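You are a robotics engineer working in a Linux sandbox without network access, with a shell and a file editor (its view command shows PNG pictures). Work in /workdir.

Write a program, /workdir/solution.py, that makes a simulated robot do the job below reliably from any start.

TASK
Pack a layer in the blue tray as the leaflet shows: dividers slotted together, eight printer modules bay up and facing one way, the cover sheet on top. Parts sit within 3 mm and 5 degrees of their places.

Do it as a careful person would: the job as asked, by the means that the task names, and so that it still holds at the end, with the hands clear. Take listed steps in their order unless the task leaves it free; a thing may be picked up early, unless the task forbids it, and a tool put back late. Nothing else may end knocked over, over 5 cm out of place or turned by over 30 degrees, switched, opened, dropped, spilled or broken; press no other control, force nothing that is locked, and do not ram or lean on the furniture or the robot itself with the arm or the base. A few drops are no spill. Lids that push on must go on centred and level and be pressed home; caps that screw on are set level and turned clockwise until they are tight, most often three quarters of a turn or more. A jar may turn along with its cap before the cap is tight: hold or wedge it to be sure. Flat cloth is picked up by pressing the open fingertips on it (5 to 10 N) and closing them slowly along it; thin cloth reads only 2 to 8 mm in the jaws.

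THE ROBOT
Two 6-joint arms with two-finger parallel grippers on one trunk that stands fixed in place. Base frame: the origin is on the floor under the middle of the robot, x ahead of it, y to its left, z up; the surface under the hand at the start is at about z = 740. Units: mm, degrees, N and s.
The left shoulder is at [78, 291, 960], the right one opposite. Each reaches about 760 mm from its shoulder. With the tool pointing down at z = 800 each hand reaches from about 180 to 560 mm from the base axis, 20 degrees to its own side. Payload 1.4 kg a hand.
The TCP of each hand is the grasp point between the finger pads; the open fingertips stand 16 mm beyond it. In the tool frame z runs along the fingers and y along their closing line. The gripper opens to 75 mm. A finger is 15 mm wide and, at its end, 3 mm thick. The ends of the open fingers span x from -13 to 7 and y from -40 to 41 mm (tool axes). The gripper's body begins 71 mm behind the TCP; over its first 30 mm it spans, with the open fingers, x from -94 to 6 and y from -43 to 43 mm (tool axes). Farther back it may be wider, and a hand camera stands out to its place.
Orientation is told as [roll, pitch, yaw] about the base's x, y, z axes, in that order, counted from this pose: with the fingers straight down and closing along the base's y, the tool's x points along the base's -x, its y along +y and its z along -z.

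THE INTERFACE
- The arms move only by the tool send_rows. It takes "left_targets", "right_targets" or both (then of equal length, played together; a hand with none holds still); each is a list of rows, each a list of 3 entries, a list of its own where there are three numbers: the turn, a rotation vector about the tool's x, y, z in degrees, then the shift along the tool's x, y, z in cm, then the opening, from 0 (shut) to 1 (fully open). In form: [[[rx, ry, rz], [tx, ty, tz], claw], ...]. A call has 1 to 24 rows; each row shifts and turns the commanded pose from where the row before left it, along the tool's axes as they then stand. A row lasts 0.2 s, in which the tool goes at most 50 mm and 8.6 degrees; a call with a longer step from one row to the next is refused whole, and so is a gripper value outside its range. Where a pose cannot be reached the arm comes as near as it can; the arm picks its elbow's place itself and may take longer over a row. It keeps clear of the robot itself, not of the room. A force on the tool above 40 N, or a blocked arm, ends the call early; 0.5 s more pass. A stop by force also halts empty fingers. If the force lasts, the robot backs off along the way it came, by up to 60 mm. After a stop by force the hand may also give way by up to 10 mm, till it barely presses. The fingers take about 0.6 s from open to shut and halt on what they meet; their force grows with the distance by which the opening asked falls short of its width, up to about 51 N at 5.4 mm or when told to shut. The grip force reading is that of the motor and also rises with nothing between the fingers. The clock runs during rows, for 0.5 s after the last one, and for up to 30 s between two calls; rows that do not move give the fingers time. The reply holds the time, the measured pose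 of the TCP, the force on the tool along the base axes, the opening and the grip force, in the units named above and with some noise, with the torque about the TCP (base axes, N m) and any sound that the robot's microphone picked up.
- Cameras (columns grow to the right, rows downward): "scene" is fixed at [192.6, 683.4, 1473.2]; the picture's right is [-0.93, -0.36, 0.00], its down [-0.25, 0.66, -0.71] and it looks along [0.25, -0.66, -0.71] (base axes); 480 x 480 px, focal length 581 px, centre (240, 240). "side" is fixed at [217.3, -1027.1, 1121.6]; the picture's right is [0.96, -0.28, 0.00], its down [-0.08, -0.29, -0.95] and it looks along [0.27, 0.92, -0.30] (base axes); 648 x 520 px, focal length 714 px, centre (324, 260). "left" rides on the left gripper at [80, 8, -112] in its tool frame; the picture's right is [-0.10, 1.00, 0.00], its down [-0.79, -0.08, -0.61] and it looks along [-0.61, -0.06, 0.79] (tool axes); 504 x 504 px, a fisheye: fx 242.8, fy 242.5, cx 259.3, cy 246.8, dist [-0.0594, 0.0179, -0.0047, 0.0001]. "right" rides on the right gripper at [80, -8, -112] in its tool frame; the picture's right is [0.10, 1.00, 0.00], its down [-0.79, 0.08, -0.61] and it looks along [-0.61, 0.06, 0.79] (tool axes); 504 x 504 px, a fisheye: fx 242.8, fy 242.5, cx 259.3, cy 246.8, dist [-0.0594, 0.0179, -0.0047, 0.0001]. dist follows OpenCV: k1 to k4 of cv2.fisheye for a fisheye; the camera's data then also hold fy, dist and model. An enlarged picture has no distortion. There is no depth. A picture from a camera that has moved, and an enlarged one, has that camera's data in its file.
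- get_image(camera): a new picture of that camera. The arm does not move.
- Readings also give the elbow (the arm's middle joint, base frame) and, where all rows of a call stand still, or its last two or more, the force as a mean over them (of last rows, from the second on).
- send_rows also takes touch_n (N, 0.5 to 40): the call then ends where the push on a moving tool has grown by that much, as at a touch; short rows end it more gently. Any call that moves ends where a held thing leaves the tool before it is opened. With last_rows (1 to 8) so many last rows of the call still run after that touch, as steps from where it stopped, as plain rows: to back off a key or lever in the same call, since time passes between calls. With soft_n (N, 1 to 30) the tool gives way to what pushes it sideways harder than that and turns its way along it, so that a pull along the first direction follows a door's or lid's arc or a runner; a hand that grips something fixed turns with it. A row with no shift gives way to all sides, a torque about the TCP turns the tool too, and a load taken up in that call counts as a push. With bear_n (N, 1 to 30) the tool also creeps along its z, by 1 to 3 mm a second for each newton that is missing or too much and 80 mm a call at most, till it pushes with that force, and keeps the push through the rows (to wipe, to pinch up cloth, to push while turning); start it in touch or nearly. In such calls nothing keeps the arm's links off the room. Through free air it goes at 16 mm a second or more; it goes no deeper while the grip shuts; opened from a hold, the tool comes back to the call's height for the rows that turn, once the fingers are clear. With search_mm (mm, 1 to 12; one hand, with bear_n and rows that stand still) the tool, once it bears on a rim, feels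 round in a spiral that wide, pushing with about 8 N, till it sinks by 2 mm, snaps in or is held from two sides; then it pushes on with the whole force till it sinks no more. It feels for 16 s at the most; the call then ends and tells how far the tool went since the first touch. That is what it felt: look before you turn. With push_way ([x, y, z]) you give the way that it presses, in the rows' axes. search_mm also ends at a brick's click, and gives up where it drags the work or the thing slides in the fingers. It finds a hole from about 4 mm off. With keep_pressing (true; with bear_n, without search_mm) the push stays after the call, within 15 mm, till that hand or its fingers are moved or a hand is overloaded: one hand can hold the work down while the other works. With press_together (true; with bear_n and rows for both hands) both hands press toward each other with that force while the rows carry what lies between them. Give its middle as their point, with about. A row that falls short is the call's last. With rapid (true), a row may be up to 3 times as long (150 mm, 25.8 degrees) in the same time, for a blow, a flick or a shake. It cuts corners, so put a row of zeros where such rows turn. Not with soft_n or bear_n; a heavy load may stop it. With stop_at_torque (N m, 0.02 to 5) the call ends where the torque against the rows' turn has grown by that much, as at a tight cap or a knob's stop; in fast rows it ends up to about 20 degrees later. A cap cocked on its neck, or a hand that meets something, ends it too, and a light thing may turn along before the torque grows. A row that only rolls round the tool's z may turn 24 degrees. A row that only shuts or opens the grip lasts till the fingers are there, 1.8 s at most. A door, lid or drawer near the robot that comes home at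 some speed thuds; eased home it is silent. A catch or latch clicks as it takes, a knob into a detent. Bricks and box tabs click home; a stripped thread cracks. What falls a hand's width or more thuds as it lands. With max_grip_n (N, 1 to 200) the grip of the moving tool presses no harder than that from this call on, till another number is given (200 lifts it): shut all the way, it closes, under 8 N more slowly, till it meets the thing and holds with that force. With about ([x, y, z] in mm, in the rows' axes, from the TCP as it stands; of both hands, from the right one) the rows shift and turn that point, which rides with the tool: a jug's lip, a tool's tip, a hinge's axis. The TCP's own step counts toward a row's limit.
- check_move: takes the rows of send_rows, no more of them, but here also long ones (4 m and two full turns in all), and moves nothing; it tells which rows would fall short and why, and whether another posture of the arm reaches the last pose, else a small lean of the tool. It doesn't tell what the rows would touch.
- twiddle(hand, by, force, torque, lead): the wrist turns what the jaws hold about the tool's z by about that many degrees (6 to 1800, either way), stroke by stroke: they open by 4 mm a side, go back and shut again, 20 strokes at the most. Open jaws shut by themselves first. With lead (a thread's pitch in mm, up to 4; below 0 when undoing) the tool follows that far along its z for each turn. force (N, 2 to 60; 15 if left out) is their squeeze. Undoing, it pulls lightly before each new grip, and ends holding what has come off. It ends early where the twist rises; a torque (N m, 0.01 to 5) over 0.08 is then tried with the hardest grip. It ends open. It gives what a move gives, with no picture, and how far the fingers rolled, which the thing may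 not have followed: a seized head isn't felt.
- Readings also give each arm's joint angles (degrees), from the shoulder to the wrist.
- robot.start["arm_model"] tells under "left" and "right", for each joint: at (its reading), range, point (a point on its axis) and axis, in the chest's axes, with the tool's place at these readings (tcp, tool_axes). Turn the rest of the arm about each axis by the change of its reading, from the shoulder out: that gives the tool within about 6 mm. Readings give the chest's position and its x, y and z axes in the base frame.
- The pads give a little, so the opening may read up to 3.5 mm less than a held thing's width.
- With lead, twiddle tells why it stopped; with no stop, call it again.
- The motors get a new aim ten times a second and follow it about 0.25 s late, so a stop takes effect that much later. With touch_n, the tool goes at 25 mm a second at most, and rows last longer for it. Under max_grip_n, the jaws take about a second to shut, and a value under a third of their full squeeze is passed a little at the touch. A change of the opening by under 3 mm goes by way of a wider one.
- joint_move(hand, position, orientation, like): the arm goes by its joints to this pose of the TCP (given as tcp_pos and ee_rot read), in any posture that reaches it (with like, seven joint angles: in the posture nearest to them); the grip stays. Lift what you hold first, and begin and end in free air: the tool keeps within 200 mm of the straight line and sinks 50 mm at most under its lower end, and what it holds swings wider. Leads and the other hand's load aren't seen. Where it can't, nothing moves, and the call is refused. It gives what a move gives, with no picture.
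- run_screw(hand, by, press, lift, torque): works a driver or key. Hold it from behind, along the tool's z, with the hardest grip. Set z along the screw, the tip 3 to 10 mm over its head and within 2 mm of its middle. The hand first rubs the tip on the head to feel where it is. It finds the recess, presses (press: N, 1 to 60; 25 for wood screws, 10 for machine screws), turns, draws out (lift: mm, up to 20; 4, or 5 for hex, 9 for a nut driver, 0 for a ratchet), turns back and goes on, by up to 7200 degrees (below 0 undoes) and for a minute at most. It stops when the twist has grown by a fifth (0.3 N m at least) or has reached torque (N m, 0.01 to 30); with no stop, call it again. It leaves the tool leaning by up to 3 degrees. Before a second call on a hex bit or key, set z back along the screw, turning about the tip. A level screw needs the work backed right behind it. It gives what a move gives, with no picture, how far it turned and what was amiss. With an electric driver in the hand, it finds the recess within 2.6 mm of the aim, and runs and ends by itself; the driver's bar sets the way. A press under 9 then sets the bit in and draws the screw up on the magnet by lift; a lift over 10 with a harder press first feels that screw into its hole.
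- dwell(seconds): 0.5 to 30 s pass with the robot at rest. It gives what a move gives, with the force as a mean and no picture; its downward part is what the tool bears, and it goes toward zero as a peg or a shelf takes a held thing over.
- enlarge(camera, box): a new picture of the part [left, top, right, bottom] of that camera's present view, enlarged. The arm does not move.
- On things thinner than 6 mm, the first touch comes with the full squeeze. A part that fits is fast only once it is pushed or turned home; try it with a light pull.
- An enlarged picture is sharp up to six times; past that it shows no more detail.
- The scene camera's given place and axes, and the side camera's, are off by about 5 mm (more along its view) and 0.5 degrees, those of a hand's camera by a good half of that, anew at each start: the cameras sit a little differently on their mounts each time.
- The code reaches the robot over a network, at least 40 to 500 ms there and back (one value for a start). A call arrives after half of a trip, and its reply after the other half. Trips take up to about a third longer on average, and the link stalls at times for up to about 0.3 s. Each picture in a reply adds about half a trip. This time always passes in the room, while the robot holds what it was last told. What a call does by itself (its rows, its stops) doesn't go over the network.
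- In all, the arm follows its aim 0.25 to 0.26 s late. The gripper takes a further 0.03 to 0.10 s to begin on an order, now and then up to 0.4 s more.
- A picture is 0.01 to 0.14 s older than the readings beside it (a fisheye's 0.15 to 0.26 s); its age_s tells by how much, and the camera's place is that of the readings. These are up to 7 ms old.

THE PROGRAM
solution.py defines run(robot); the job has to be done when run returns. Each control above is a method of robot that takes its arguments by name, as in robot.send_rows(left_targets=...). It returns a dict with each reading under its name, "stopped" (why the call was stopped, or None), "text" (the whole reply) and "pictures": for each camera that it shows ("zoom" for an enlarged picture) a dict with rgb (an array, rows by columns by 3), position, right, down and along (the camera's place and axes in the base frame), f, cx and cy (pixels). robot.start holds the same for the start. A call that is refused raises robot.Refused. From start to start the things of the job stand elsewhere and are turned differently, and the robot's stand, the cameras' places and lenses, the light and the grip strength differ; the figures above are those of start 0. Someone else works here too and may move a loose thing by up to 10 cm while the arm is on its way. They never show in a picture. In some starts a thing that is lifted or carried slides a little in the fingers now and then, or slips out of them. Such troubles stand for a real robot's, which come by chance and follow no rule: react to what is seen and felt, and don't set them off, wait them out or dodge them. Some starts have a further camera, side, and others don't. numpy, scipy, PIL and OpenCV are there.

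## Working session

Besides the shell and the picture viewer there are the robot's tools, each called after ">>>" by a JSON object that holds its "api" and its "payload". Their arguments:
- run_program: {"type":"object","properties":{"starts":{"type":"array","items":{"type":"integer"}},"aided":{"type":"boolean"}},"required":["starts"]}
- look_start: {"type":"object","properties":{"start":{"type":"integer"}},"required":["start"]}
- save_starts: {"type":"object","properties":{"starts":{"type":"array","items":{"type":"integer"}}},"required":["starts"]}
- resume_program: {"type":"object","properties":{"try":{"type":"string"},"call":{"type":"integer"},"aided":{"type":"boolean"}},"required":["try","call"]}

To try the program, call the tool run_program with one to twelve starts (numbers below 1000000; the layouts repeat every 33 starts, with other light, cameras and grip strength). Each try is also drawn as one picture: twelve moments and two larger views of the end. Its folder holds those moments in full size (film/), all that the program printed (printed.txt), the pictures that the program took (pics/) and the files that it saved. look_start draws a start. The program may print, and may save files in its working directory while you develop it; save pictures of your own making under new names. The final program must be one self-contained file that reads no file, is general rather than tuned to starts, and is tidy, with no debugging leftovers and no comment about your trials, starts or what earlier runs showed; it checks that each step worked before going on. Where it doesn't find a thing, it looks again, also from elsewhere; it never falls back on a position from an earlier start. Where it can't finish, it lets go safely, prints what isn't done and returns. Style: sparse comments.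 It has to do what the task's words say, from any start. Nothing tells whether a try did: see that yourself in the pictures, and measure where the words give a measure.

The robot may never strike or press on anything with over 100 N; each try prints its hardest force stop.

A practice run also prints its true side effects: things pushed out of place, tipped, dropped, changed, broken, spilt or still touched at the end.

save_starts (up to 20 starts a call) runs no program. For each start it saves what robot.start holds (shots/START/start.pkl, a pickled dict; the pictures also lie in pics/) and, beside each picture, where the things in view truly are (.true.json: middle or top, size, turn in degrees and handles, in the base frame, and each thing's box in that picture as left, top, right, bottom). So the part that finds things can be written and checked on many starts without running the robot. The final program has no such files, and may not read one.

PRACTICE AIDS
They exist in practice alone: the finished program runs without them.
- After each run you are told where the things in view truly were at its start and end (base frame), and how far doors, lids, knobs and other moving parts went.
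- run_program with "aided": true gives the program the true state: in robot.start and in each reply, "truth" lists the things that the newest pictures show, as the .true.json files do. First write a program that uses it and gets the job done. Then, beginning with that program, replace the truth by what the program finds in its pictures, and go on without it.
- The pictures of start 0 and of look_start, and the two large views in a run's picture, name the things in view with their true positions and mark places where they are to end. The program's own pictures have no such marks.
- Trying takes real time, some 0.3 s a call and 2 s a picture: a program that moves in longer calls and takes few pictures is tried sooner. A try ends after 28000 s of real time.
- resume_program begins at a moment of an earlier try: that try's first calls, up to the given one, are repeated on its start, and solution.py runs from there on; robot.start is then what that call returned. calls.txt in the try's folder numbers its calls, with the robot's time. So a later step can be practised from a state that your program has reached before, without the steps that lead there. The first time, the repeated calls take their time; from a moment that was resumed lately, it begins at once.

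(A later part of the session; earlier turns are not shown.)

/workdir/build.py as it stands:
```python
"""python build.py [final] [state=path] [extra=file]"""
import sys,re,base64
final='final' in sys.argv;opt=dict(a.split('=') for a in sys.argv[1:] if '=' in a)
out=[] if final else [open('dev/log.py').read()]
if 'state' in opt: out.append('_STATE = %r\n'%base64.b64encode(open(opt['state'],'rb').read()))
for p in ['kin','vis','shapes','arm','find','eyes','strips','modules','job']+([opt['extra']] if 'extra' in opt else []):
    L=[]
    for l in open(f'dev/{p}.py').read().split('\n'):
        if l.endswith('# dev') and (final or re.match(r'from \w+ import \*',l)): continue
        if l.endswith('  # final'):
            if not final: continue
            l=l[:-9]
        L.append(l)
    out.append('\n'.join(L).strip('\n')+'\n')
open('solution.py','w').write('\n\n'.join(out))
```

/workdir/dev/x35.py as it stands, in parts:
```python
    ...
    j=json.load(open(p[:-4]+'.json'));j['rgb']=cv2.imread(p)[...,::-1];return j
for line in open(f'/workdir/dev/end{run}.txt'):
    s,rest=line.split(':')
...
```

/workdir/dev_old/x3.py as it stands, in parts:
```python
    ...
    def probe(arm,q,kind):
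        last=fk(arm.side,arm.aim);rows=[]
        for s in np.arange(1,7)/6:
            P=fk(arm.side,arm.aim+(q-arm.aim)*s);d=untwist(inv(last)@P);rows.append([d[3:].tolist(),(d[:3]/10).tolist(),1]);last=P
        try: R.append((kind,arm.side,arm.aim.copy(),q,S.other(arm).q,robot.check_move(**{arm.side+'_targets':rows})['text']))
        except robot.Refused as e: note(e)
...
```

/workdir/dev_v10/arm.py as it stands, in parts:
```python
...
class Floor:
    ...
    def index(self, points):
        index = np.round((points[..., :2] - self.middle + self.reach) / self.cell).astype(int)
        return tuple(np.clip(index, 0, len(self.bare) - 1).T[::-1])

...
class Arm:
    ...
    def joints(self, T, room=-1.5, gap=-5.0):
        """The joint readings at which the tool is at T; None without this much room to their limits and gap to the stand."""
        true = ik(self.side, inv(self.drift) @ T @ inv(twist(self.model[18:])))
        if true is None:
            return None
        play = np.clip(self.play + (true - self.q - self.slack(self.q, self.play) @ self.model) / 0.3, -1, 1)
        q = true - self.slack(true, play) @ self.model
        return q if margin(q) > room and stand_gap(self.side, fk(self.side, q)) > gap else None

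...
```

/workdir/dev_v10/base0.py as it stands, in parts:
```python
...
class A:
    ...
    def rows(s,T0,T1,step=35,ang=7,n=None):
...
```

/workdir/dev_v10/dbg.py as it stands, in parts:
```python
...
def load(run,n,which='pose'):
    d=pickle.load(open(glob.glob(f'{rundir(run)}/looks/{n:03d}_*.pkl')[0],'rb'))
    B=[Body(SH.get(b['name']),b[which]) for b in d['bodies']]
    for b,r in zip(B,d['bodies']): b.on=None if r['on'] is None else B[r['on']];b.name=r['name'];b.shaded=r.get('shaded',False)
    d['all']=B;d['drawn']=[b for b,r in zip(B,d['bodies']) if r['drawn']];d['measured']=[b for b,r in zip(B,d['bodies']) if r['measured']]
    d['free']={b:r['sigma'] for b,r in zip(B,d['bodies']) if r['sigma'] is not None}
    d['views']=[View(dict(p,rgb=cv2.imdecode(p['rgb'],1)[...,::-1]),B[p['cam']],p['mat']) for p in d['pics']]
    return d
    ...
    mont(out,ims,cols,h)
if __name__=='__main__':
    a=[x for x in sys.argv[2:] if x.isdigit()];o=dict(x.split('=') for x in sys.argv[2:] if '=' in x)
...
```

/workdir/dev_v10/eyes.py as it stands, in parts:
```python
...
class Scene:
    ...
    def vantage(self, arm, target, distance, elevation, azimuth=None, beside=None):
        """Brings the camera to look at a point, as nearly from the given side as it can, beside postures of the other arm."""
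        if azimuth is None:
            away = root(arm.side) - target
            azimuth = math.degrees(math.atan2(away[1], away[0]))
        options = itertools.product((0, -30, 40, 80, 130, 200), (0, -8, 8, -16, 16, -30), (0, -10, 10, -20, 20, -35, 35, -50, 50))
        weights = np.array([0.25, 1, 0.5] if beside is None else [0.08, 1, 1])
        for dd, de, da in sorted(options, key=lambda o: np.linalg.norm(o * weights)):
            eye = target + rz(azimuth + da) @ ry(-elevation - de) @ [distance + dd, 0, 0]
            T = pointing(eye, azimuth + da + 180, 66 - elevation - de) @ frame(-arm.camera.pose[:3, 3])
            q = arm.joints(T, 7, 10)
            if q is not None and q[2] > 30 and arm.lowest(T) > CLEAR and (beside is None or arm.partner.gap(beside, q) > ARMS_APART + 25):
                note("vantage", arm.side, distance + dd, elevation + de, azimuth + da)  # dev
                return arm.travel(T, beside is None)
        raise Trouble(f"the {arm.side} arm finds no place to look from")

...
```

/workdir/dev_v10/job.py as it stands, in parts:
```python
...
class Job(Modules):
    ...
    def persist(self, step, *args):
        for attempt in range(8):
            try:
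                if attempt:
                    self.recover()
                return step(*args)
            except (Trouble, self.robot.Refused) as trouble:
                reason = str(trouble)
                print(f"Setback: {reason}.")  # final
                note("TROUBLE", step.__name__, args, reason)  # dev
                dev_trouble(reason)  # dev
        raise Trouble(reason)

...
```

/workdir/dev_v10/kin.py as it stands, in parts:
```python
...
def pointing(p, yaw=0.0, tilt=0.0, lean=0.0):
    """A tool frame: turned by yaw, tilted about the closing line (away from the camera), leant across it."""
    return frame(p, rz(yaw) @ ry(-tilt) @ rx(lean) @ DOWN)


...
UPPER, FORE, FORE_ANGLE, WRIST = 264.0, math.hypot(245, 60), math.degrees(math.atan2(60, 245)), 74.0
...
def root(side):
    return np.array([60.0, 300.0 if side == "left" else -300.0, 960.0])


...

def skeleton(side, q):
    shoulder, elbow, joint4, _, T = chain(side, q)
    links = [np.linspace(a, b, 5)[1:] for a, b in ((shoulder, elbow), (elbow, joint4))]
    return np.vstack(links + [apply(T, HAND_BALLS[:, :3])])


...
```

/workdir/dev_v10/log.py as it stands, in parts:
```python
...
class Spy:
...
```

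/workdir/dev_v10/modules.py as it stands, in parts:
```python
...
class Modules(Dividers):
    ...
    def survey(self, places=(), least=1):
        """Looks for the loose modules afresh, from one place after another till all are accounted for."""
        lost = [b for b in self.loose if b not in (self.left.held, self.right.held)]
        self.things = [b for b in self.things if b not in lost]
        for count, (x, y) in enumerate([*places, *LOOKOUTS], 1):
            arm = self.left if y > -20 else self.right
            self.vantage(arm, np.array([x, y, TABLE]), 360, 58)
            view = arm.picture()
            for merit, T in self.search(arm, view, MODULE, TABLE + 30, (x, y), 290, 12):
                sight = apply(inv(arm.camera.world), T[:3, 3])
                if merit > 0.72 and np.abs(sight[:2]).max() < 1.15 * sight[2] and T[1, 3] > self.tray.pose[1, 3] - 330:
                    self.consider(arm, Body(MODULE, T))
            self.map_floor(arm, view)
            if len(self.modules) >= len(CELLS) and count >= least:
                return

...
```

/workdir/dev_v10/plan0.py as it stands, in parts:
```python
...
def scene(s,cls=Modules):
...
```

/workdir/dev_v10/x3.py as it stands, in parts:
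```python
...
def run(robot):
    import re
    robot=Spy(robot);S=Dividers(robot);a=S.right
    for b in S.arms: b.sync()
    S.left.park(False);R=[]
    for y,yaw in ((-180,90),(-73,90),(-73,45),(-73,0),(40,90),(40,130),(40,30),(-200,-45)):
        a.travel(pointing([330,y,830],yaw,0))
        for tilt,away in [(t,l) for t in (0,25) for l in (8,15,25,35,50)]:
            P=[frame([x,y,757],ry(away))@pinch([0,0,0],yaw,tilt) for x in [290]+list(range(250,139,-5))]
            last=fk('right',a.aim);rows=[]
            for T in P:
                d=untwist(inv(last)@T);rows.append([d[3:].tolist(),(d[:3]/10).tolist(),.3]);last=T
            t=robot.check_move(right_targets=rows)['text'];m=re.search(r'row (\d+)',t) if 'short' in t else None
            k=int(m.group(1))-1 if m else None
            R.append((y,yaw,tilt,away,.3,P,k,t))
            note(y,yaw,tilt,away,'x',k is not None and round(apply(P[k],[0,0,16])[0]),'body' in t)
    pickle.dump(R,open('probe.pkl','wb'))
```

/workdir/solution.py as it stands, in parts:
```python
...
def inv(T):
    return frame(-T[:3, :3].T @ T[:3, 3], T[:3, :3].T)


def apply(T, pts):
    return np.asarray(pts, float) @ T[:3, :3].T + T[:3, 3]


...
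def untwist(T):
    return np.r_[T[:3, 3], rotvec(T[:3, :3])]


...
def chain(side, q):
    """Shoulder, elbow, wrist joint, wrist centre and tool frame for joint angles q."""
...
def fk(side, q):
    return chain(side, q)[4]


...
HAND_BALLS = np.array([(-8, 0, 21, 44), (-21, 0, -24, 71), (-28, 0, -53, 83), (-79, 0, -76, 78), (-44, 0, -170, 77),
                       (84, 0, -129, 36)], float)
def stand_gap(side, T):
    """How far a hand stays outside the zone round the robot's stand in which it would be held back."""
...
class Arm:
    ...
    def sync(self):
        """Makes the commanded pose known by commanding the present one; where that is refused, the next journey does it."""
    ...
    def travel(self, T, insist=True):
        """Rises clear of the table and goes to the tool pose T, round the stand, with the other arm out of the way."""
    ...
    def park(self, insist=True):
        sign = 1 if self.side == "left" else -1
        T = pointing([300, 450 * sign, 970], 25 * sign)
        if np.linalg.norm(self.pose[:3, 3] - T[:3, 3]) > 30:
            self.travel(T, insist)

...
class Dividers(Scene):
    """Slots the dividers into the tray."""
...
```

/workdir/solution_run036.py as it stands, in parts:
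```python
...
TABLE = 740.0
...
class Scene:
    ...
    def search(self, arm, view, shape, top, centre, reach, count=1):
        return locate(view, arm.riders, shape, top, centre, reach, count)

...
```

```bash
cd /workdir; cat > dev/x36.py <<'E'
def run(robot):
    robot=Spy(robot);S=Dividers(robot);a=S.left;t0=time.time()
    for b in S.arms: b.sync()
    S.right.park(False);R=[];a.travel(fk('left',np.array([0,20,85,60,0,0.])));a.sync()
    rng=np.random.default_rng(int(robot.start['left_tcp_pos'][0]*10))
    while len(R)<160 and time.time()-t0<240:
        if len(R)%2: g=rng.uniform([-60,-23,60,-20,-50,-90],[60,40,172,86,50,90])
        else: g=rng.uniform([-70,-23,16,-86,-86,-116],[70,90,172,86,86,116])
        sh,el,_,_,T=chain('left',g);B=apply(T,HAND_BALLS[:,:3])
        near=(np.linalg.norm(B[:,None]-np.linspace(sh,el,20),axis=2).min(1)-HAND_BALLS[:,3]).min()
        if T[2,3]<750 or len(R)%2 and (near>20 or stand_gap('left',T)<-15): continue
        Q=[a.aim+(g-a.aim)*s for s in np.r_[.2,.4,np.linspace(.5,1,22)]];last=fk('left',a.aim);rows=[]
        for q in Q:
            T=fk('left',q);d=untwist(inv(last)@T);rows.append([d[3:].tolist(),(d[:3]/10).tolist(),.5]);last=T
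        try: t=robot.check_move(left_targets=rows)['text']
        except robot.Refused as e: t='REFUSED '+str(e)
        R.append((Q,t))
    pickle.dump(R,open('probe.pkl','wb'));print(len(R))
E
python build.py extra=x36 && python -c "import ast;ast.parse(open('solution.py').read());print('ok')"
```

```text
ok
```

>>> {"api": "run_program", "payload": {"starts": [0,3,8], "aided": true}}

```text
start 0: the program ran to its end; ended at 47 s after 165 calls; force stops 0; side effects: none; picture: runs/037_start0/film.png
truly, at the start (base frame, mm): blue layer tray middle [477.0, -142.0, 751.0], turned 96.0 degrees; long divider middle [355.0, -94.0, 756.0], turned -85.0 degrees; short divider middle [325.0, -96.0, 756.0], turned -85.0 degrees; short divider middle [296.0, -99.0, 756.0], turned -85.0 degrees; short divider middle [266.0, -101.0, 756.0], turned -85.0 degrees; finished printer module middle [241.0, 207.0, 760.0], turned 35.0 degrees; finished printer module middle [273.0, 86.0, 760.0], turned 97.0 degrees; finished printer module middle [348.0, 255.0, 759.0], turned 116.0 degrees; finished printer module middle [451.0, 100.0, 759.0], turned -11.0 degrees; finished printer module middle [455.0, 236.0, 759.0], turned -94.0 degrees; finished printer module middle [488.0, 339.0, 756.0], turned 4.0 degrees; finished printer module middle [607.0, 341.0, 756.0], turned 75.0 degrees; finished printer module middle [733.0, 141.0, 756.0], turned 114.0 degrees; cover sheet middle [374.0, -471.0, 776.0], turned 7.0 degrees; divider rack middle [310.0, -97.0, 746.0], turned -85.0 degrees; feed card middle [410.0, 185.0, 741.0], turned -90.0 degrees
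truly, at the end (base frame, mm): blue layer tray middle [477.0, -142.0, 751.0], turned 96.0 degrees; long divider middle [355.0, -94.0, 756.0], turned -85.0 degrees; short divider middle [325.0, -96.0, 756.0], turned -85.0 degrees; short divider middle [296.0, -99.0, 756.0], turned -85.0 degrees; short divider middle [266.0, -101.0, 756.0], turned -85.0 degrees; finished printer module middle [241.0, 207.0, 760.0], turned 35.0 degrees; finished printer module middle [273.0, 86.0, 760.0], turned 97.0 degrees; finished printer module middle [348.0, 255.0, 759.0], turned 116.0 degrees; finished printer module middle [451.0, 100.0, 759.0], turned -11.0 degrees; finished printer module middle [455.0, 236.0, 759.0], turned -94.0 degrees; finished printer module middle [488.0, 339.0, 756.0], turned 4.0 degrees; finished printer module middle [607.0, 341.0, 756.0], turned 75.0 degrees; finished printer module middle [733.0, 141.0, 756.0], turned 114.0 degrees; cover sheet middle [374.0, -471.0, 776.0], turned 7.0 degrees; sheet rest middle [374.0, -471.0, 757.0], turned 7.0 degrees; network plug middle [407.0, 414.0, 747.0], turned -90.0 degrees
160

start 3: the program ran to its end; ended at 27 s after 164 calls; force stops 0; side effects: none; picture: runs/037_start3/film.png
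truly, at the start (base frame, mm): blue layer tray middle [597.0, -109.0, 751.0], turned 97.0 degrees; long divider middle [471.0, -91.0, 756.0], turned -91.0 degrees; short divider middle [441.0, -91.0, 756.0], turned -91.0 degrees; short divider middle [411.0, -90.0, 756.0], turned -91.0 degrees; short divider middle [381.0, -90.0, 756.0], turned -91.0 degrees; finished printer module middle [341.0, 348.0, 758.0], turned 70.0 degrees; finished printer module middle [353.0, 180.0, 760.0], turned 147.0 degrees; finished printer module middle [720.0, 357.0, 756.0], turned -18.0 degrees; finished printer module middle [377.0, 65.0, 756.0], turned -125.0 degrees; finished printer module middle [581.0, 344.0, 760.0], turned 40.0 degrees; finished printer module middle [588.0, 132.0, 758.0], turned 44.0 degrees; finished printer module middle [463.0, 394.0, 756.0], turned -71.0 degrees; finished printer module middle [746.0, 178.0, 756.0], turned -120.0 degrees; cover sheet middle [498.0, -409.0, 776.0], turned -6.0 degrees; sheet rest middle [498.0, -409.0, 757.0], turned -6.0 degrees; red keypad box middle [405.0, -670.0, 749.0], turned -94.0 degrees
truly, at the end (base frame, mm): blue layer tray middle [597.0, -109.0, 751.0], turned 97.0 degrees; long divider middle [471.0, -91.0, 756.0], turned -91.0 degrees; short divider middle [441.0, -91.0, 756.0], turned -91.0 degrees; short divider middle [411.0, -90.0, 756.0], turned -91.0 degrees; short divider middle [381.0, -90.0, 756.0], turned -91.0 degrees; finished printer module middle [341.0, 348.0, 758.0], turned 70.0 degrees; finished printer module middle [353.0, 180.0, 760.0], turned 147.0 degrees; finished printer module middle [720.0, 357.0, 756.0], turned -18.0 degrees; finished printer module middle [377.0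, 65.0, 756.0], turned -125.0 degrees; finished printer module middle [581.0, 344.0, 760.0], turned 40.0 degrees; finished printer module middle [588.0, 132.0, 758.0], turned 44.0 degrees; finished printer module middle [463.0, 394.0, 756.0], turned -71.0 degrees; finished printer module middle [746.0, 178.0, 756.0], turned -120.0 degrees; cover sheet middle [498.0, -409.0, 776.0], turned -6.0 degrees; feed card middle [510.0, 235.0, 741.0], turned -90.0 degrees; network plug middle [507.0, 464.0, 747.0], turned -90.0 degrees
160

start 8: the program ran to its end; ended at 46 s after 165 calls; force stops 0; side effects: none; picture: runs/037_start8/film.png
truly, at the start (base frame, mm): blue layer tray middle [474.0, -207.0, 751.0], turned -88.0 degrees; long divider middle [356.0, -228.0, 756.0], turned -88.0 degrees; short divider middle [326.0, -229.0, 756.0], turned -88.0 degrees; short divider middle [296.0, -231.0, 756.0], turned -88.0 degrees; short divider middle [266.0, -232.0, 756.0], turned -88.0 degrees; finished printer module middle [556.0, 236.0, 756.0], turned -169.0 degrees; finished printer module middle [263.0, -98.0, 756.0], turned -168.0 degrees; finished printer module middle [357.0, 197.0, 758.0], turned 95.0 degrees; finished printer module middle [355.0, 30.0, 759.0], turned -88.0 degrees; finished printer module middle [661.0, 89.0, 756.0], turned 133.0 degrees; finished printer module middle [443.0, 32.0, 759.0], turned -90.0 degrees; finished printer module middle [529.0, 135.0, 759.0], turned -89.0 degrees; finished printer module middle [531.0, 33.0, 759.0], turned -93.0 degrees; cover sheet middle [353.0, -526.0, 776.0], turned -16.0 degrees; divider rack middle [311.0, -230.0, 746.0], turned -88.0 degrees; feed card middle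 [397.0, 82.0, 741.0], turned -89.0 degrees
truly, at the end (base frame, mm): blue layer tray middle [474.0, -207.0, 751.0], turned -88.0 degrees; long divider middle [356.0, -228.0, 756.0], turned -88.0 degrees; short divider middle [326.0, -229.0, 756.0], turned -88.0 degrees; short divider middle [296.0, -231.0, 756.0], turned -88.0 degrees; short divider middle [266.0, -232.0, 756.0], turned -88.0 degrees; finished printer module middle [556.0, 236.0, 756.0], turned -169.0 degrees; finished printer module middle [263.0, -98.0, 756.0], turned -168.0 degrees; finished printer module middle [357.0, 197.0, 758.0], turned 95.0 degrees; finished printer module middle [355.0, 30.0, 759.0], turned -88.0 degrees; finished printer module middle [661.0, 89.0, 756.0], turned 133.0 degrees; finished printer module middle [443.0, 32.0, 759.0], turned -90.0 degrees; finished printer module middle [529.0, 135.0, 759.0], turned -89.0 degrees; finished printer module middle [531.0, 33.0, 759.0], turned -93.0 degrees; cover sheet middle [353.0, -526.0, 776.0], turned -16.0 degrees; network plug middle [407.0, 314.0, 747.0], turned -90.0 degrees; network plug middle [407.0, 366.0, 747.0], turned -90.0 degrees
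160
```

```bash
cd /workdir; cp solution_run036.py solution.py; cat > dev/x37.py <<'E'
import sys,pickle,re,glob,collections;sys.path.insert(0,'/workdir/dev')
from kin import *
np.set_printoptions(precision=0,suppress=True,linewidth=200)
R=sum((pickle.load(open(p,'rb')) for p in glob.glob('/workdir/runs/037_start*/probe.pkl')),[])
def first(t):
    m=re.search(r'row (\d+)',t) if 'short' in t else None
    return int(m.group(1))-1 if m else None
if __name__=='__main__':
    for k,v in collections.Counter(re.sub(r'-?[\d.]+','N',t)[:230] for _,t in R).most_common(12): print(v,k)
    n=0
    for Q,t in R:
        k=first(t);g=[stand_gap('left',fk('left',q)) for q in Q]
        if k is not None and g[k]>0:
            sh,el,j4,_,T=chain('left',Q[k]);B=apply(T,HAND_BALLS[:,:3]);n+=1
            if n<45:print(k,Q[k],round(g[k]),*[(np.linalg.norm(B[:,None]-np.linspace(a,b,40),axis=2).min(1)-HAND_BALLS[:,3]) for a,b in((sh,el),(el,j4))],t[t.find('row'):][:90].replace('\n',' '))
    print(n)
E
python dev/x37.py
```

```text
219 every row is in reach
39 left hand would fall short: row N, N, N, N (row N: the arm would meet the robot's body; short by N mm and N degrees; no clear posture reaches the last pose from here; it does with the tool turned by [N, N, N] degrees about the bas
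30 left hand would fall short: row N, N, N (row N: the arm would meet the robot's body; short by N mm and N degrees; no clear posture reaches the last pose from here; it does with the tool turned by [N, N, N] degrees about the base a
21 left hand would fall short: row N (row N: the arm would meet the robot's body; short by N mm and N degrees; no clear posture reaches the last pose from here; it does with the tool turned by [N, N, N] degrees about the base axes)
21 left hand would fall short: row N, N, N, N, N (row N: the arm would meet the robot's body; short by N mm and N degrees; no clear posture reaches the last pose from here; it does with the tool turned by [N, N, N] degrees about the 
20 left hand would fall short: row N, N (row N: the arm would meet the robot's body; short by N mm and N degrees; no clear posture reaches the last pose from here; it does with the tool turned by [N, N, N] degrees about the base axes
16 left hand would fall short: row N, N, N (row N: the arm would meet the robot's body; short by N mm and N degrees; no clear posture reaches the last pose from here)
12 left hand would fall short: row N, N, N, N, N, N (row N: the arm would meet the robot's body; short by N mm and N degrees; no clear posture reaches the last pose from here; it does with the tool turned by [N, N, N] degrees about t
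11 left hand would fall short: row N, N, N, N, N, N, N (row N: the arm would meet the robot's body; short by N mm and N degrees; no clear posture reaches the last pose from here; it does with the tool turned by [N, N, N] degrees abou
10 left hand would fall short: row N, N, N, N, N, N, N, N, N (row N: the arm would meet the robot's body; short by N mm and N degrees; no clear posture reaches the last pose from here; it does with the tool turned by [N, N, N] degree
9 left hand would fall short: row N, N, N, N (row N: the arm would meet the robot's body; short by N mm and N degrees; no clear posture reaches the last pose from here)
7 left hand would fall short: row N, N, N, N, N, N, N, N (row N: the arm would meet the robot's body; short by N mm and N degrees; no clear posture reaches the last pose from here; it does with the tool turned by [N, N, N] degrees a
21 [-46.  -9. 134.  77. -44. -40.] 17 [101.  68.  60. 116. 104.  26.] [208. 135.  94.  71.  -6. 125.] row 22, 23, 24 (row 22: the arm would meet the robot's body; short by 8.0 mm and 2.0 degre
21 [-23.  -2. 144.  41.  14.   8.] 6 [163. 118.  99. 145. 110.  21.] [219. 145. 104.  88.  -7. 131.] row 22, 23, 24 (row 22: the arm would meet the robot's body; short by 10.0 mm and 1.0 degr
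20 [ 44.  -3. 144.  44.  40.   1.] 4 [163. 117.  98. 144. 107.  21.] [207. 135.  94.  80.  -6. 122.] row 21, 22, 23, 24 (row 21: the arm would meet the robot's body; short by 10.0 mm and 2.0 
21 [ 16.   7. 139.  54. -21.  -1.] 6 [134.  96.  83. 135. 114.  22.] [216. 143. 102.  87.  -6. 115.] row 22, 23, 24 (row 22: the arm would meet the robot's body; short by 9.0 mm and 1.0 degre
21 [-41.  -1. 133.  76. -32. -25.] 13 [ 82.  55.  50. 109. 107.  23.] [212. 140.  99.  80.  -6. 102.] row 22, 23, 24 (row 22: the arm would meet the robot's body; short by 4.0 mm and 1.0 degre
20 [ -3. -13. 133.  82.  40.   7.] 28 [ 89.  58.  50.  99. 101.  16.] [201. 131.  92.  79.  -6.  63.] row 21, 22, 23, 24 (row 21: the arm would meet the robot's body; short by 4.0 mm and 1.0 d
19 [ 12.  21. 135.  73. -44.  -7.] 9 [114.  79.  68. 118. 107.  18.] [205. 133.  93.  77.  -6.  84.] row 20, 21, 22, 23, 24 (row 20: the arm would meet the robot's body; short by 3.0 mm and 1
22 [-40. -16. 135.  67.  29.  16.] 24 [100.  69.  61. 118. 110.  19.] [215. 142. 100.  83.  -6. 106.] row 23, 24 (row 23: the arm would meet the robot's body; short by 5.0 mm and 1.0 degrees; 
20 [ 35.  -2. 141.  50.  39.  -0.] 7 [152. 110.  92. 140. 110.  24.] [208. 135.  95.  81.  -6. 114.] row 21, 22, 23, 24 (row 21: the arm would meet the robot's body; short by 6.0 mm and 1.0 d
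21 [  4.  -3. 138.  61.  39.   3.] 11 [127.  89.  75. 126. 107.  19.] [208. 136.  95.  80.  -6. 103.] row 22, 23, 24 (row 22: the arm would meet the robot's body; short by 10.0 mm and 2.0 degr
20 [  2. -15. 134.  74. -34. -17.] 36 [ 92.  62.  55. 112. 107.  15.] [211. 139.  98.  80.  -6.  95.] row 21, 22, 23, 24 (row 21: the arm would meet the robot's body; short by 6.0 mm and 1.0 d
20 [-37.  -7. 134.  76. -26. -18.] 13 [ 69.  43.  40.  99. 104.  16.] [214. 141. 101.  84.  -6.  91.] row 21, 22, 23, 24 (row 21: the arm would meet the robot's body; short by 3.0 mm and 1.0 d
21 [ 30. -17. 136.  67.  -8.  -9.] 10 [ 83.  55.  50. 109. 110.  19.] [219. 146. 105.  89.  -7.  97.] row 22, 23, 24 (row 22: the arm would meet the robot's body; short by 7.0 mm and 1.0 degre
16 [-14.  -7. 144.  73. -41.  22.] 13 [100.  51.  33.  61.  71.  46.] [203. 132.  92.  84.  -6.  62.] row 17, 18, 19, 20, 21, 22, 23, 24 (row 17: the arm would meet the robot's body; short by 
17 [ 13. -13. 134.  70. -23. -11.] 26 [ 85.  57.  53. 111. 110.  18.] [216. 143. 102.  86.  -6.  95.] row 18, 19, 20, 21, 22, 23, 24 (row 18: the arm would meet the robot's body; short by 3.0 
14 [ -4. -12. 132.  80. -38. -33.] 31 [ 83.  56.  51. 109. 106.  25.] [207. 136.  96.  76.  -6. 105.] row 15, 16, 17, 18, 19, 20, 21, 22, 23, 24 (row 15: the arm would meet the robot's body; s
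15 [ 17. -12. 136.  72. -39.  -5.] 41 [104.  69.  59. 110. 103.  16.] [208. 136.  95.  80.  -6.  84.] row 16, 17, 18, 19, 20, 21, 22, 23, 24 (row 16: the arm would meet the robot's body; short
20 [ -8.   5. 139.  84. -39.  62.] 15 [110.  61.  43.  33.  79. 142.] [198. 128.  89.  89.  -6.  77.] row 21, 22, 23, 24 (row 21: the arm would meet the robot's body; short by 4.0 mm and 2.0 d
17 [-39.   7. 139.  55.  41.   2.] 17 [144. 103.  87. 136. 111.  23.] [207. 135.  94.  80.  -6. 109.] row 18, 19, 20, 21, 22, 23, 24 (row 18: the arm would meet the robot's body; short by 5.0 
20 [ 19.  10. 135.  79. -39. -40.] 13 [ 81.  51.  44. 103.  99.  27.] [209. 137.  96.  74.  -6. 119.] row 21, 22, 23, 24 (row 21: the arm would meet the robot's body; short by 8.0 mm and 2.0 d
20 [ 46.   4. 134.  65. -39. -19.] 21 [125.  91.  81. 136. 117.  25.] [210. 137.  96.  77.  -6. 115.] row 21, 22, 23, 24 (row 21: the arm would meet the robot's body; short by 4.0 mm and 2.0 d
20 [ 55. -17. 152.  27. -13.   8.] 5 [187. 134. 108. 146.  93.  24.] [218. 145. 104.  89.  -7. 131.] row 21, 22, 23, 24 (row 21: the arm would meet the robot's body; short by 6.0 mm and 1.0 d
21 [ 19.  -5. 137.  81. -10.  83.] 2 [ 65.  27.  20.  33.  90. 159.] [216. 143. 102.  92.  -7. 122.] row 22, 23, 24 (row 22: the arm would meet the robot's body; short by 6.0 mm and 3.0 degre
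22 [ 42.  -5. 140.  53.  48.   3.] 12 [154. 111.  94. 141. 110.  23.] [202. 130.  90.  75.  -5. 112.] row 23, 24 (row 23: the arm would meet the robot's body; short by 9.0 mm and 2.0 degrees; 
22 [ 13.  12. 141.  46. -38. -11.] 9 [163. 119. 101. 149. 114.  24.] [209. 137.  96.  79.  -6. 130.] row 23, 24 (row 23: the arm would meet the robot's body; short by 6.0 mm and 1.0 degrees; 
16 [  9.  -1. 133.  78.  36.  25.] 23 [ 85.  56.  51. 109. 105.  18.] [209. 137.  97.  78.  -6.  99.] row 17, 18, 19, 20, 21, 22, 23, 24 (row 17: the arm would meet the robot's body; short by 
20 [ 41.   2. 139.  81.  34. -10.] 10 [77. 38. 28. 68. 85. 29.] [204. 134.  94.  85.  -6.  55.] row 21, 22, 23, 24 (row 21: the arm would meet the robot's body; short by 11.0 mm and 2.0 
10 [ -6.  35. 137.  51. -58.  60.] 0 [202. 153. 130. 140. 124. 137.] [186. 116.  78.  83.  -5.  59.] row 11, 12, 13, 14, 15, 16, 17, 18, 19, 20, 21, 22, 23, 24 (row 11: the arm would meet the
21 [-35. -16. 136.  80.   4.  70.] 6 [ 52.  23.  21.  59.  97. 124.] [219. 146. 105.  89.  -7. 130.] row 22, 23, 24 (row 22: the arm would meet the robot's body; short by 9.0 mm and 2.0 degre
13 [  3.  -1. 138.  68.  37.   5.] 4 [105.  69.  57. 109. 101.  12.] [210. 137.  96.  81.  -6.  92.] row 14, 15, 16, 17, 18, 19, 20, 21, 22, 23, 24 (row 14: the arm would meet the robot's bod
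19 [ 17. -18. 136.  68. -40. -29.] 13 [111.  77.  67. 123. 108.  23.] [210. 137.  96.  75.  -6. 122.] row 20, 21, 22, 23, 24 (row 20: the arm would meet the robot's body; short by 7.0 mm and 1
21 [-27.   1. 135.  76. -34.   3.] 17 [ 90.  57.  49.  98. 102.  24.] [208. 137.  96.  83.  -6.  70.] row 22, 23, 24 (row 22: the arm would meet the robot's body; short by 3.0 mm and 1.0 degre
22 [ 29. -19. 140.  78. -27.  88.] 11 [105.  57.  40.  27.  85. 179.] [209. 137.  97.  93.  -6. 103.] row 23, 24 (row 23: the arm would meet the robot's body; short by 5.0 mm and 4.0 degrees; 
21 [  5.   9. 131.  83. -11.  21.] 2 [ 41.  24.  28.  80. 107.  50.] [211. 140. 100.  90.  -7.  66.] row 22, 23, 24 (row 22: the arm would meet the robot's body; short by 9.0 mm and 2.0 degre
21 [-23.   1. 138.  82.  30. -10.] 6 [66. 31. 24. 66. 88. 28.] [205. 135.  96.  86.  -6.  56.] row 22, 23, 24 (row 22: the arm would meet the robot's body; short by 9.0 mm and 3.0 degre
15 [ 26. -11. 140.  67.  40.   3.] 23 [108.  68.  54. 103.  94.   9.] [208. 135.  95.  80.  -6.  91.] row 16, 17, 18, 19, 20, 21, 22, 23, 24 (row 16: the arm would meet the robot's body; short
21 [  5.  -7. 144.  41. -33.  -2.] 5 [167. 121. 101. 147. 108.  21.] [212. 139.  98.  83.  -6. 126.] row 22, 23, 24 (row 22: the arm would meet the robot's body; short by 7.0 mm and 1.0 degre
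18 [-53. -10. 138.  74.  35.   1.] 24 [88. 52. 42. 92. 94. 12.] [209. 137.  96.  82.  -6.  77.] row 19, 20, 21, 22, 23, 24 (row 19: the arm would meet the robot's body; short by 3.0 mm a
20 [ 26.  -7. 142.  77.  25. -70.] 8 [ 92.  43.  26.  29.  77. 143.] [210. 138.  98.  92.  -6. 100.] row 21, 22, 23, 24 (row 21: the arm would meet the robot's body; short by 9.0 mm and 2.0 d
22 [ -0. -11. 135.  79. -32. -20.] 20 [ 70.  42.  38.  95. 100.  12.] [210. 138.  98.  81.  -6.  89.] row 23, 24 (row 23: the arm would meet the robot's body; short by 10.0 mm and 2.0 degrees;
17 [ 26. -12. 133.  76. -40. -27.] 31 [100.  70.  63. 120. 109.  21.] [208. 136.  96.  75.  -6. 107.] row 18, 19, 20, 21, 22, 23, 24 (row 18: the arm would meet the robot's body; short by 4.0 
15 [-28.  -0. 132.  79. -36. -15.] 28 [ 88.  60.  55. 110. 108.  16.] [207. 136.  96.  79.  -6.  83.] row 16, 17, 18, 19, 20, 21, 22, 23, 24 (row 16: the arm would meet the robot's body; short
19 [  1.  12. 134.  78.  40.  10.] 16 [ 94.  62.  54. 105. 103.  14.] [205. 134.  94.  79.  -6.  75.] row 20, 21, 22, 23, 24 (row 20: the arm would meet the robot's body; short by 8.0 mm and 2
22 [ 28.   1. 133.  85.  15. -40.] 4 [ 48.  23.  23.  60. 100.  90.] [208. 138.  98.  91.  -7.  79.] row 23, 24 (row 23: the arm would meet the robot's body; short by 7.0 mm and 1.0 degrees; 
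181
```

```bash
cd /workdir; cat > dev/x38.py <<'E'
from x37 import *
def arm_gap(q):
    sh,el,_,_,T=chain('left',q);B=apply(T,HAND_BALLS[:,:3])-sh;u=(el-sh)/UPPER
    return np.linalg.norm(B-np.outer(np.clip(B@u,0,UPPER),u),axis=1)-HAND_BALLS[:,3]
D=[(first(t),np.array([stand_gap('left',fk('left',q)) for q in Q]),np.array([arm_gap(q).min() for q in Q]),Q,t) for Q,t in R]
for r in (0,24,27,30,33,36):
    bad=np.array([min(g[k],a[k]-r) for k,g,a,Q,t in D if k is not None]);ok=np.array([np.minimum(g,a-r)[:k].min() for k,g,a,Q,t in D if k!=0])
    print(r,'refused at gap',np.percentile(bad,[5,50,90,95,99,100]),(bad>4).sum(),'allowed down to',np.percentile(ok,[0,2,10]))
for k,g,a,Q,t in D:
    if k is not None and min(g[k],a[k]-30)>3: print(k,Q[k],round(g[k]),round(a[k]),fk('left',Q[k])[:3,3],t[t.find('(row'):][:100])
E
python dev/x38.py; grep -n "stand_gap" dev/{kin,arm,eyes,strips,modules,job}.py | cut -c1-200
```

```text
0 refused at gap [-18.   7.  18.  21.  23.  26.] 158 allowed down to [-68. -21.  -5.]
24 refused at gap [-18.  -4.   3.   6.   9.  13.] 23 allowed down to [-68. -21.  -8.]
27 refused at gap [-19.  -6.   1.   4.   8.  13.] 14 allowed down to [-68. -21. -10.]
30 refused at gap [-20.  -9.  -1.   3.   8.  13.] 7 allowed down to [-68. -21. -12.]
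33 refused at gap [-23. -11.  -3.   0.   8.  13.] 7 allowed down to [-68. -23. -15.]
36 refused at gap [-24. -14.  -5.  -0.   8.  13.] 7 allowed down to [-68. -24. -18.]
19 [ 17.  -3. 138.  82.  38. -13.] 14 33 [ 91. 423. 959.] (row 20: the arm would meet the robot's body; short by 4.0 mm and 1.0 degrees; no clear posture reac
10 [ 17.  14. 132.  58.   7.  46.] 8 99 [200. 330. 837.] (row 11: the arm would meet the robot's body; short by 6.0 mm and 2.0 degrees; no clear posture reac
9 [ 18.  22. 143.  34.  56. -53.] 4 112 [173. 504. 862.] (row 10: the arm would meet the robot's body; short by 4.0 mm and 1.0 degrees; no clear posture reac
16 [-26.  35. 124.  77.  33.  20.] 5 44 [190. 321. 878.] (row 17: the arm would meet the robot's body; short by 8.0 mm and 3.0 degrees; no clear posture reac
14 [-31.  28. 134.  47.  17. -10.] 5 62 [199. 280. 796.] (row 15: the arm would meet the robot's body; short by 3.0 mm and 1.0 degrees; no clear posture reac
15 [-22.  26. 126.  74.  26.  11.] 4 41 [190. 317. 882.] (row 16: the arm would meet the robot's body; short by 6.0 mm and 2.0 degrees; no clear posture reac
17 [ 43. -10. 136.  76.  35.  40.] 21 33 [ 79. 417. 927.] (row 18: the arm would meet the robot's body; short by 5.0 mm and 1.0 degrees; no clear posture reac
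15 [ 40.   4. 133.  53.  26.  -5.] 13 52 [143. 466. 876.] (row 16: the arm would meet the robot's body; short by 11.0 mm and 2.0 degrees; no clear posture rea
23 [-14.  53. 162. -83. -36.  89.] 9 124 [295. 103. 764.] (row 24: the arm would meet the robot's body; short by 7.0 mm and 1.0 degrees; no clear posture reac
13 [ 24.  18. 124.  68.  35.   6.] 12 52 [162. 446. 893.] (row 14: the arm would meet the robot's body; short by 5.0 mm and 1.0 degrees; no clear posture reac
dev/kin.py:167:def stand_gap(side, T):
dev/arm.py:124:        return q if margin(q) > room and stand_gap(self.side, fk(self.side, q)) > gap else None
dev/arm.py:298:        if min(stand_gap(self.side, fk(self.side, q)) for q in path) < 2:
dev/eyes.py:31:        room = min(room, margin(q), (q[2] - Q_LOW[2]) / 3, stand_gap(arm.side, fk(arm.side, q)))
dev/eyes.py:127:            if margin(q) > 10 and q[2] > 36 and arm.sees(T, points, 70).all() and stand_gap(arm.side, T) > 25:
dev/eyes.py:155:            if margin(q) > 10 and q[2] > 34 and abs(q[0]) < 62 and stand_gap(arm.side, T) > 25:
```

```bash
cd /workdir; (OMP_NUM_THREADS=1 python dev/plan0.py $(seq 0 2 32) > /tmp/pa.txt &  OMP_NUM_THREADS=1 python dev/plan0.py $(seq 1 2 32) > /tmp/pb.txt; wait); sort -n /tmp/pa.txt /tmp/pb.txt | sed 's/ [0-9]*s$//' > /tmp/plan_old.txt
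python - <<'E'
import sys; sys.path.insert(0,'dev'); from ed import *
s=open('dev/kin.py').read();i=s.index('def stand_gap');j=s.index('def skeleton')
s=s[:i]+'''def body_gap(side, q):
    """How far a hand stays outside the zone round the robot's stand and upper arm in which it would be held back."""
    shoulder, elbow, _, _, T = chain(side, q)
    balls, upward = apply(T, HAND_BALLS[:, :3]), (elbow - shoulder) / UPPER
    x, y, z = balls.T
    plate = np.array([x - 141, np.abs(y) - 405, z - 851, 777 - z])
    column = np.array([np.hypot(x - root(side)[0], y - root(side)[1]) - 37, z - 980])
    mast = np.array([np.hypot(x, y) - 70])
    gaps = [np.linalg.norm(np.maximum(d, 0), axis=0) + np.minimum(d.max(0), 0) for d in (plate, column, mast)]
    nearest = shoulder + np.outer(np.clip((balls - shoulder) @ upward, 0, UPPER), upward)
    gaps.append(np.linalg.norm(balls - nearest, axis=1) - 33)
    return float((np.min(gaps, 0) - HAND_BALLS[:, 3]).min())


'''+s[j:];open('dev/kin.py','w').write(s)
for f in('arm.py','eyes.py'):
    s=open('dev/'+f).read()
    s=s.replace('stand_gap(self.side, fk(self.side, q))','body_gap(self.side, q)').replace('stand_gap(arm.side, fk(arm.side, q))','body_gap(arm.side, q)').replace('stand_gap(arm.side, T)','body_gap(arm.side, q)').replace('and gap to the stand.','and gap to the robot.')
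    open('dev/'+f,'w').write(s)
sub('eyes.py','q = arm.joints(T, 7, 10)','q = arm.joints(T, 7, 16)')
sub('job.py','for attempt in range(8):\n            try:','for attempt in range(12):\n            try:')
E
grep -n stand_gap dev/{kin,arm,eyes,strips,modules,job}.py
(OMP_NUM_THREADS=1 python dev/plan0.py $(seq 0 2 32) > /tmp/pa.txt &  OMP_NUM_THREADS=1 python dev/plan0.py $(seq 1 2 32) > /tmp/pb.txt; wait); sort -n /tmp/pa.txt /tmp/pb.txt | sed 's/ [0-9]*s$//' > /tmp/plan_new.txt; diff /tmp/plan_old.txt /tmp/plan_new.txt; grep -c . /tmp/plan_new.txt; grep -E "FAIL|LOOP" /tmp/plan_new.txt
```

```text
33
```

```bash
cd /workdir; cat > dev/x39.py <<'E'
from plan0 import *
S=scene(4,Job)
for a in S.arms:
    sg=1 if a.side=='left' else -1
    print(a.side,'park',body_gap(a.side,a.joints(pointing([300,450*sg,970],25*sg))),'neutral',[round(body_gap(a.side,np.array([0,25,85,70,0,r]))) for r in(-110,0,110)])
    a.travel=lambda *x:None;bad=[]
    for x in range(170,820,40):
        for y in range(-20,560,60):
            for d,e in((360,58),(300,70)):
                try:S.vantage(a,np.array([x,y*sg,740.]),d,e)
                except Trouble:bad.append((x,y*sg,d))
    print(bad)
print('start gaps',sorted(round(body_gap(a.side,a.q)) for s in range(33) for a in scene(s,Job).arms)[:8])
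E
OMP_NUM_THREADS=1 python dev/x39.py; python build.py; OMP_NUM_THREADS=1 timeout 560 python -u dev/mock.py 4 6 2>&1 | tail -5; grep -E "TROUBLE|detour" runs/mock_start4/log.txt
```

```text
left park 78.71461177232871 neutral [159, 101, 159]
[(170, 220, 360), (170, 280, 360), (170, 340, 360), (810, -20, 300), (810, 40, 300), (810, 520, 300)]
right park 78.67059967219134 neutral [159, 101, 159]
[(170, -220, 360), (170, -280, 360), (170, -340, 360), (810, 20, 300), (810, -40, 300), (810, -520, 300)]
start gaps [45, 51, 55, 61, 68, 77, 77, 77]
t 325 wall 173 troubles 1 
time 325.79999999999353
[200 216] TROUBLE fill_cell (7,) a module needs another grip
[201 217] detour
[210 231] detour
```

```bash
cd /workdir; python - <<'E'
import sys; sys.path.insert(0,'dev'); from ed import *
sub('modules.py',"self.vantage(arm, np.array([x, y, TABLE]), 360, 58)","self.vantage(arm, np.array([max(x, 240), y, TABLE]), 360, 58)")
E
python build.py final; python dev/lint.py | grep -v "unused local"; python -c "import solution;print(solution.run)"; diff solution.py solution_run036.py | grep -c '^[<>]'
```

```text
unused global Exception
unused global list
self attrs not stored {'middle', 'reach', 'cell'}
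stored never loaded set()
<function run at 0x7f0b505a3880>
30
```

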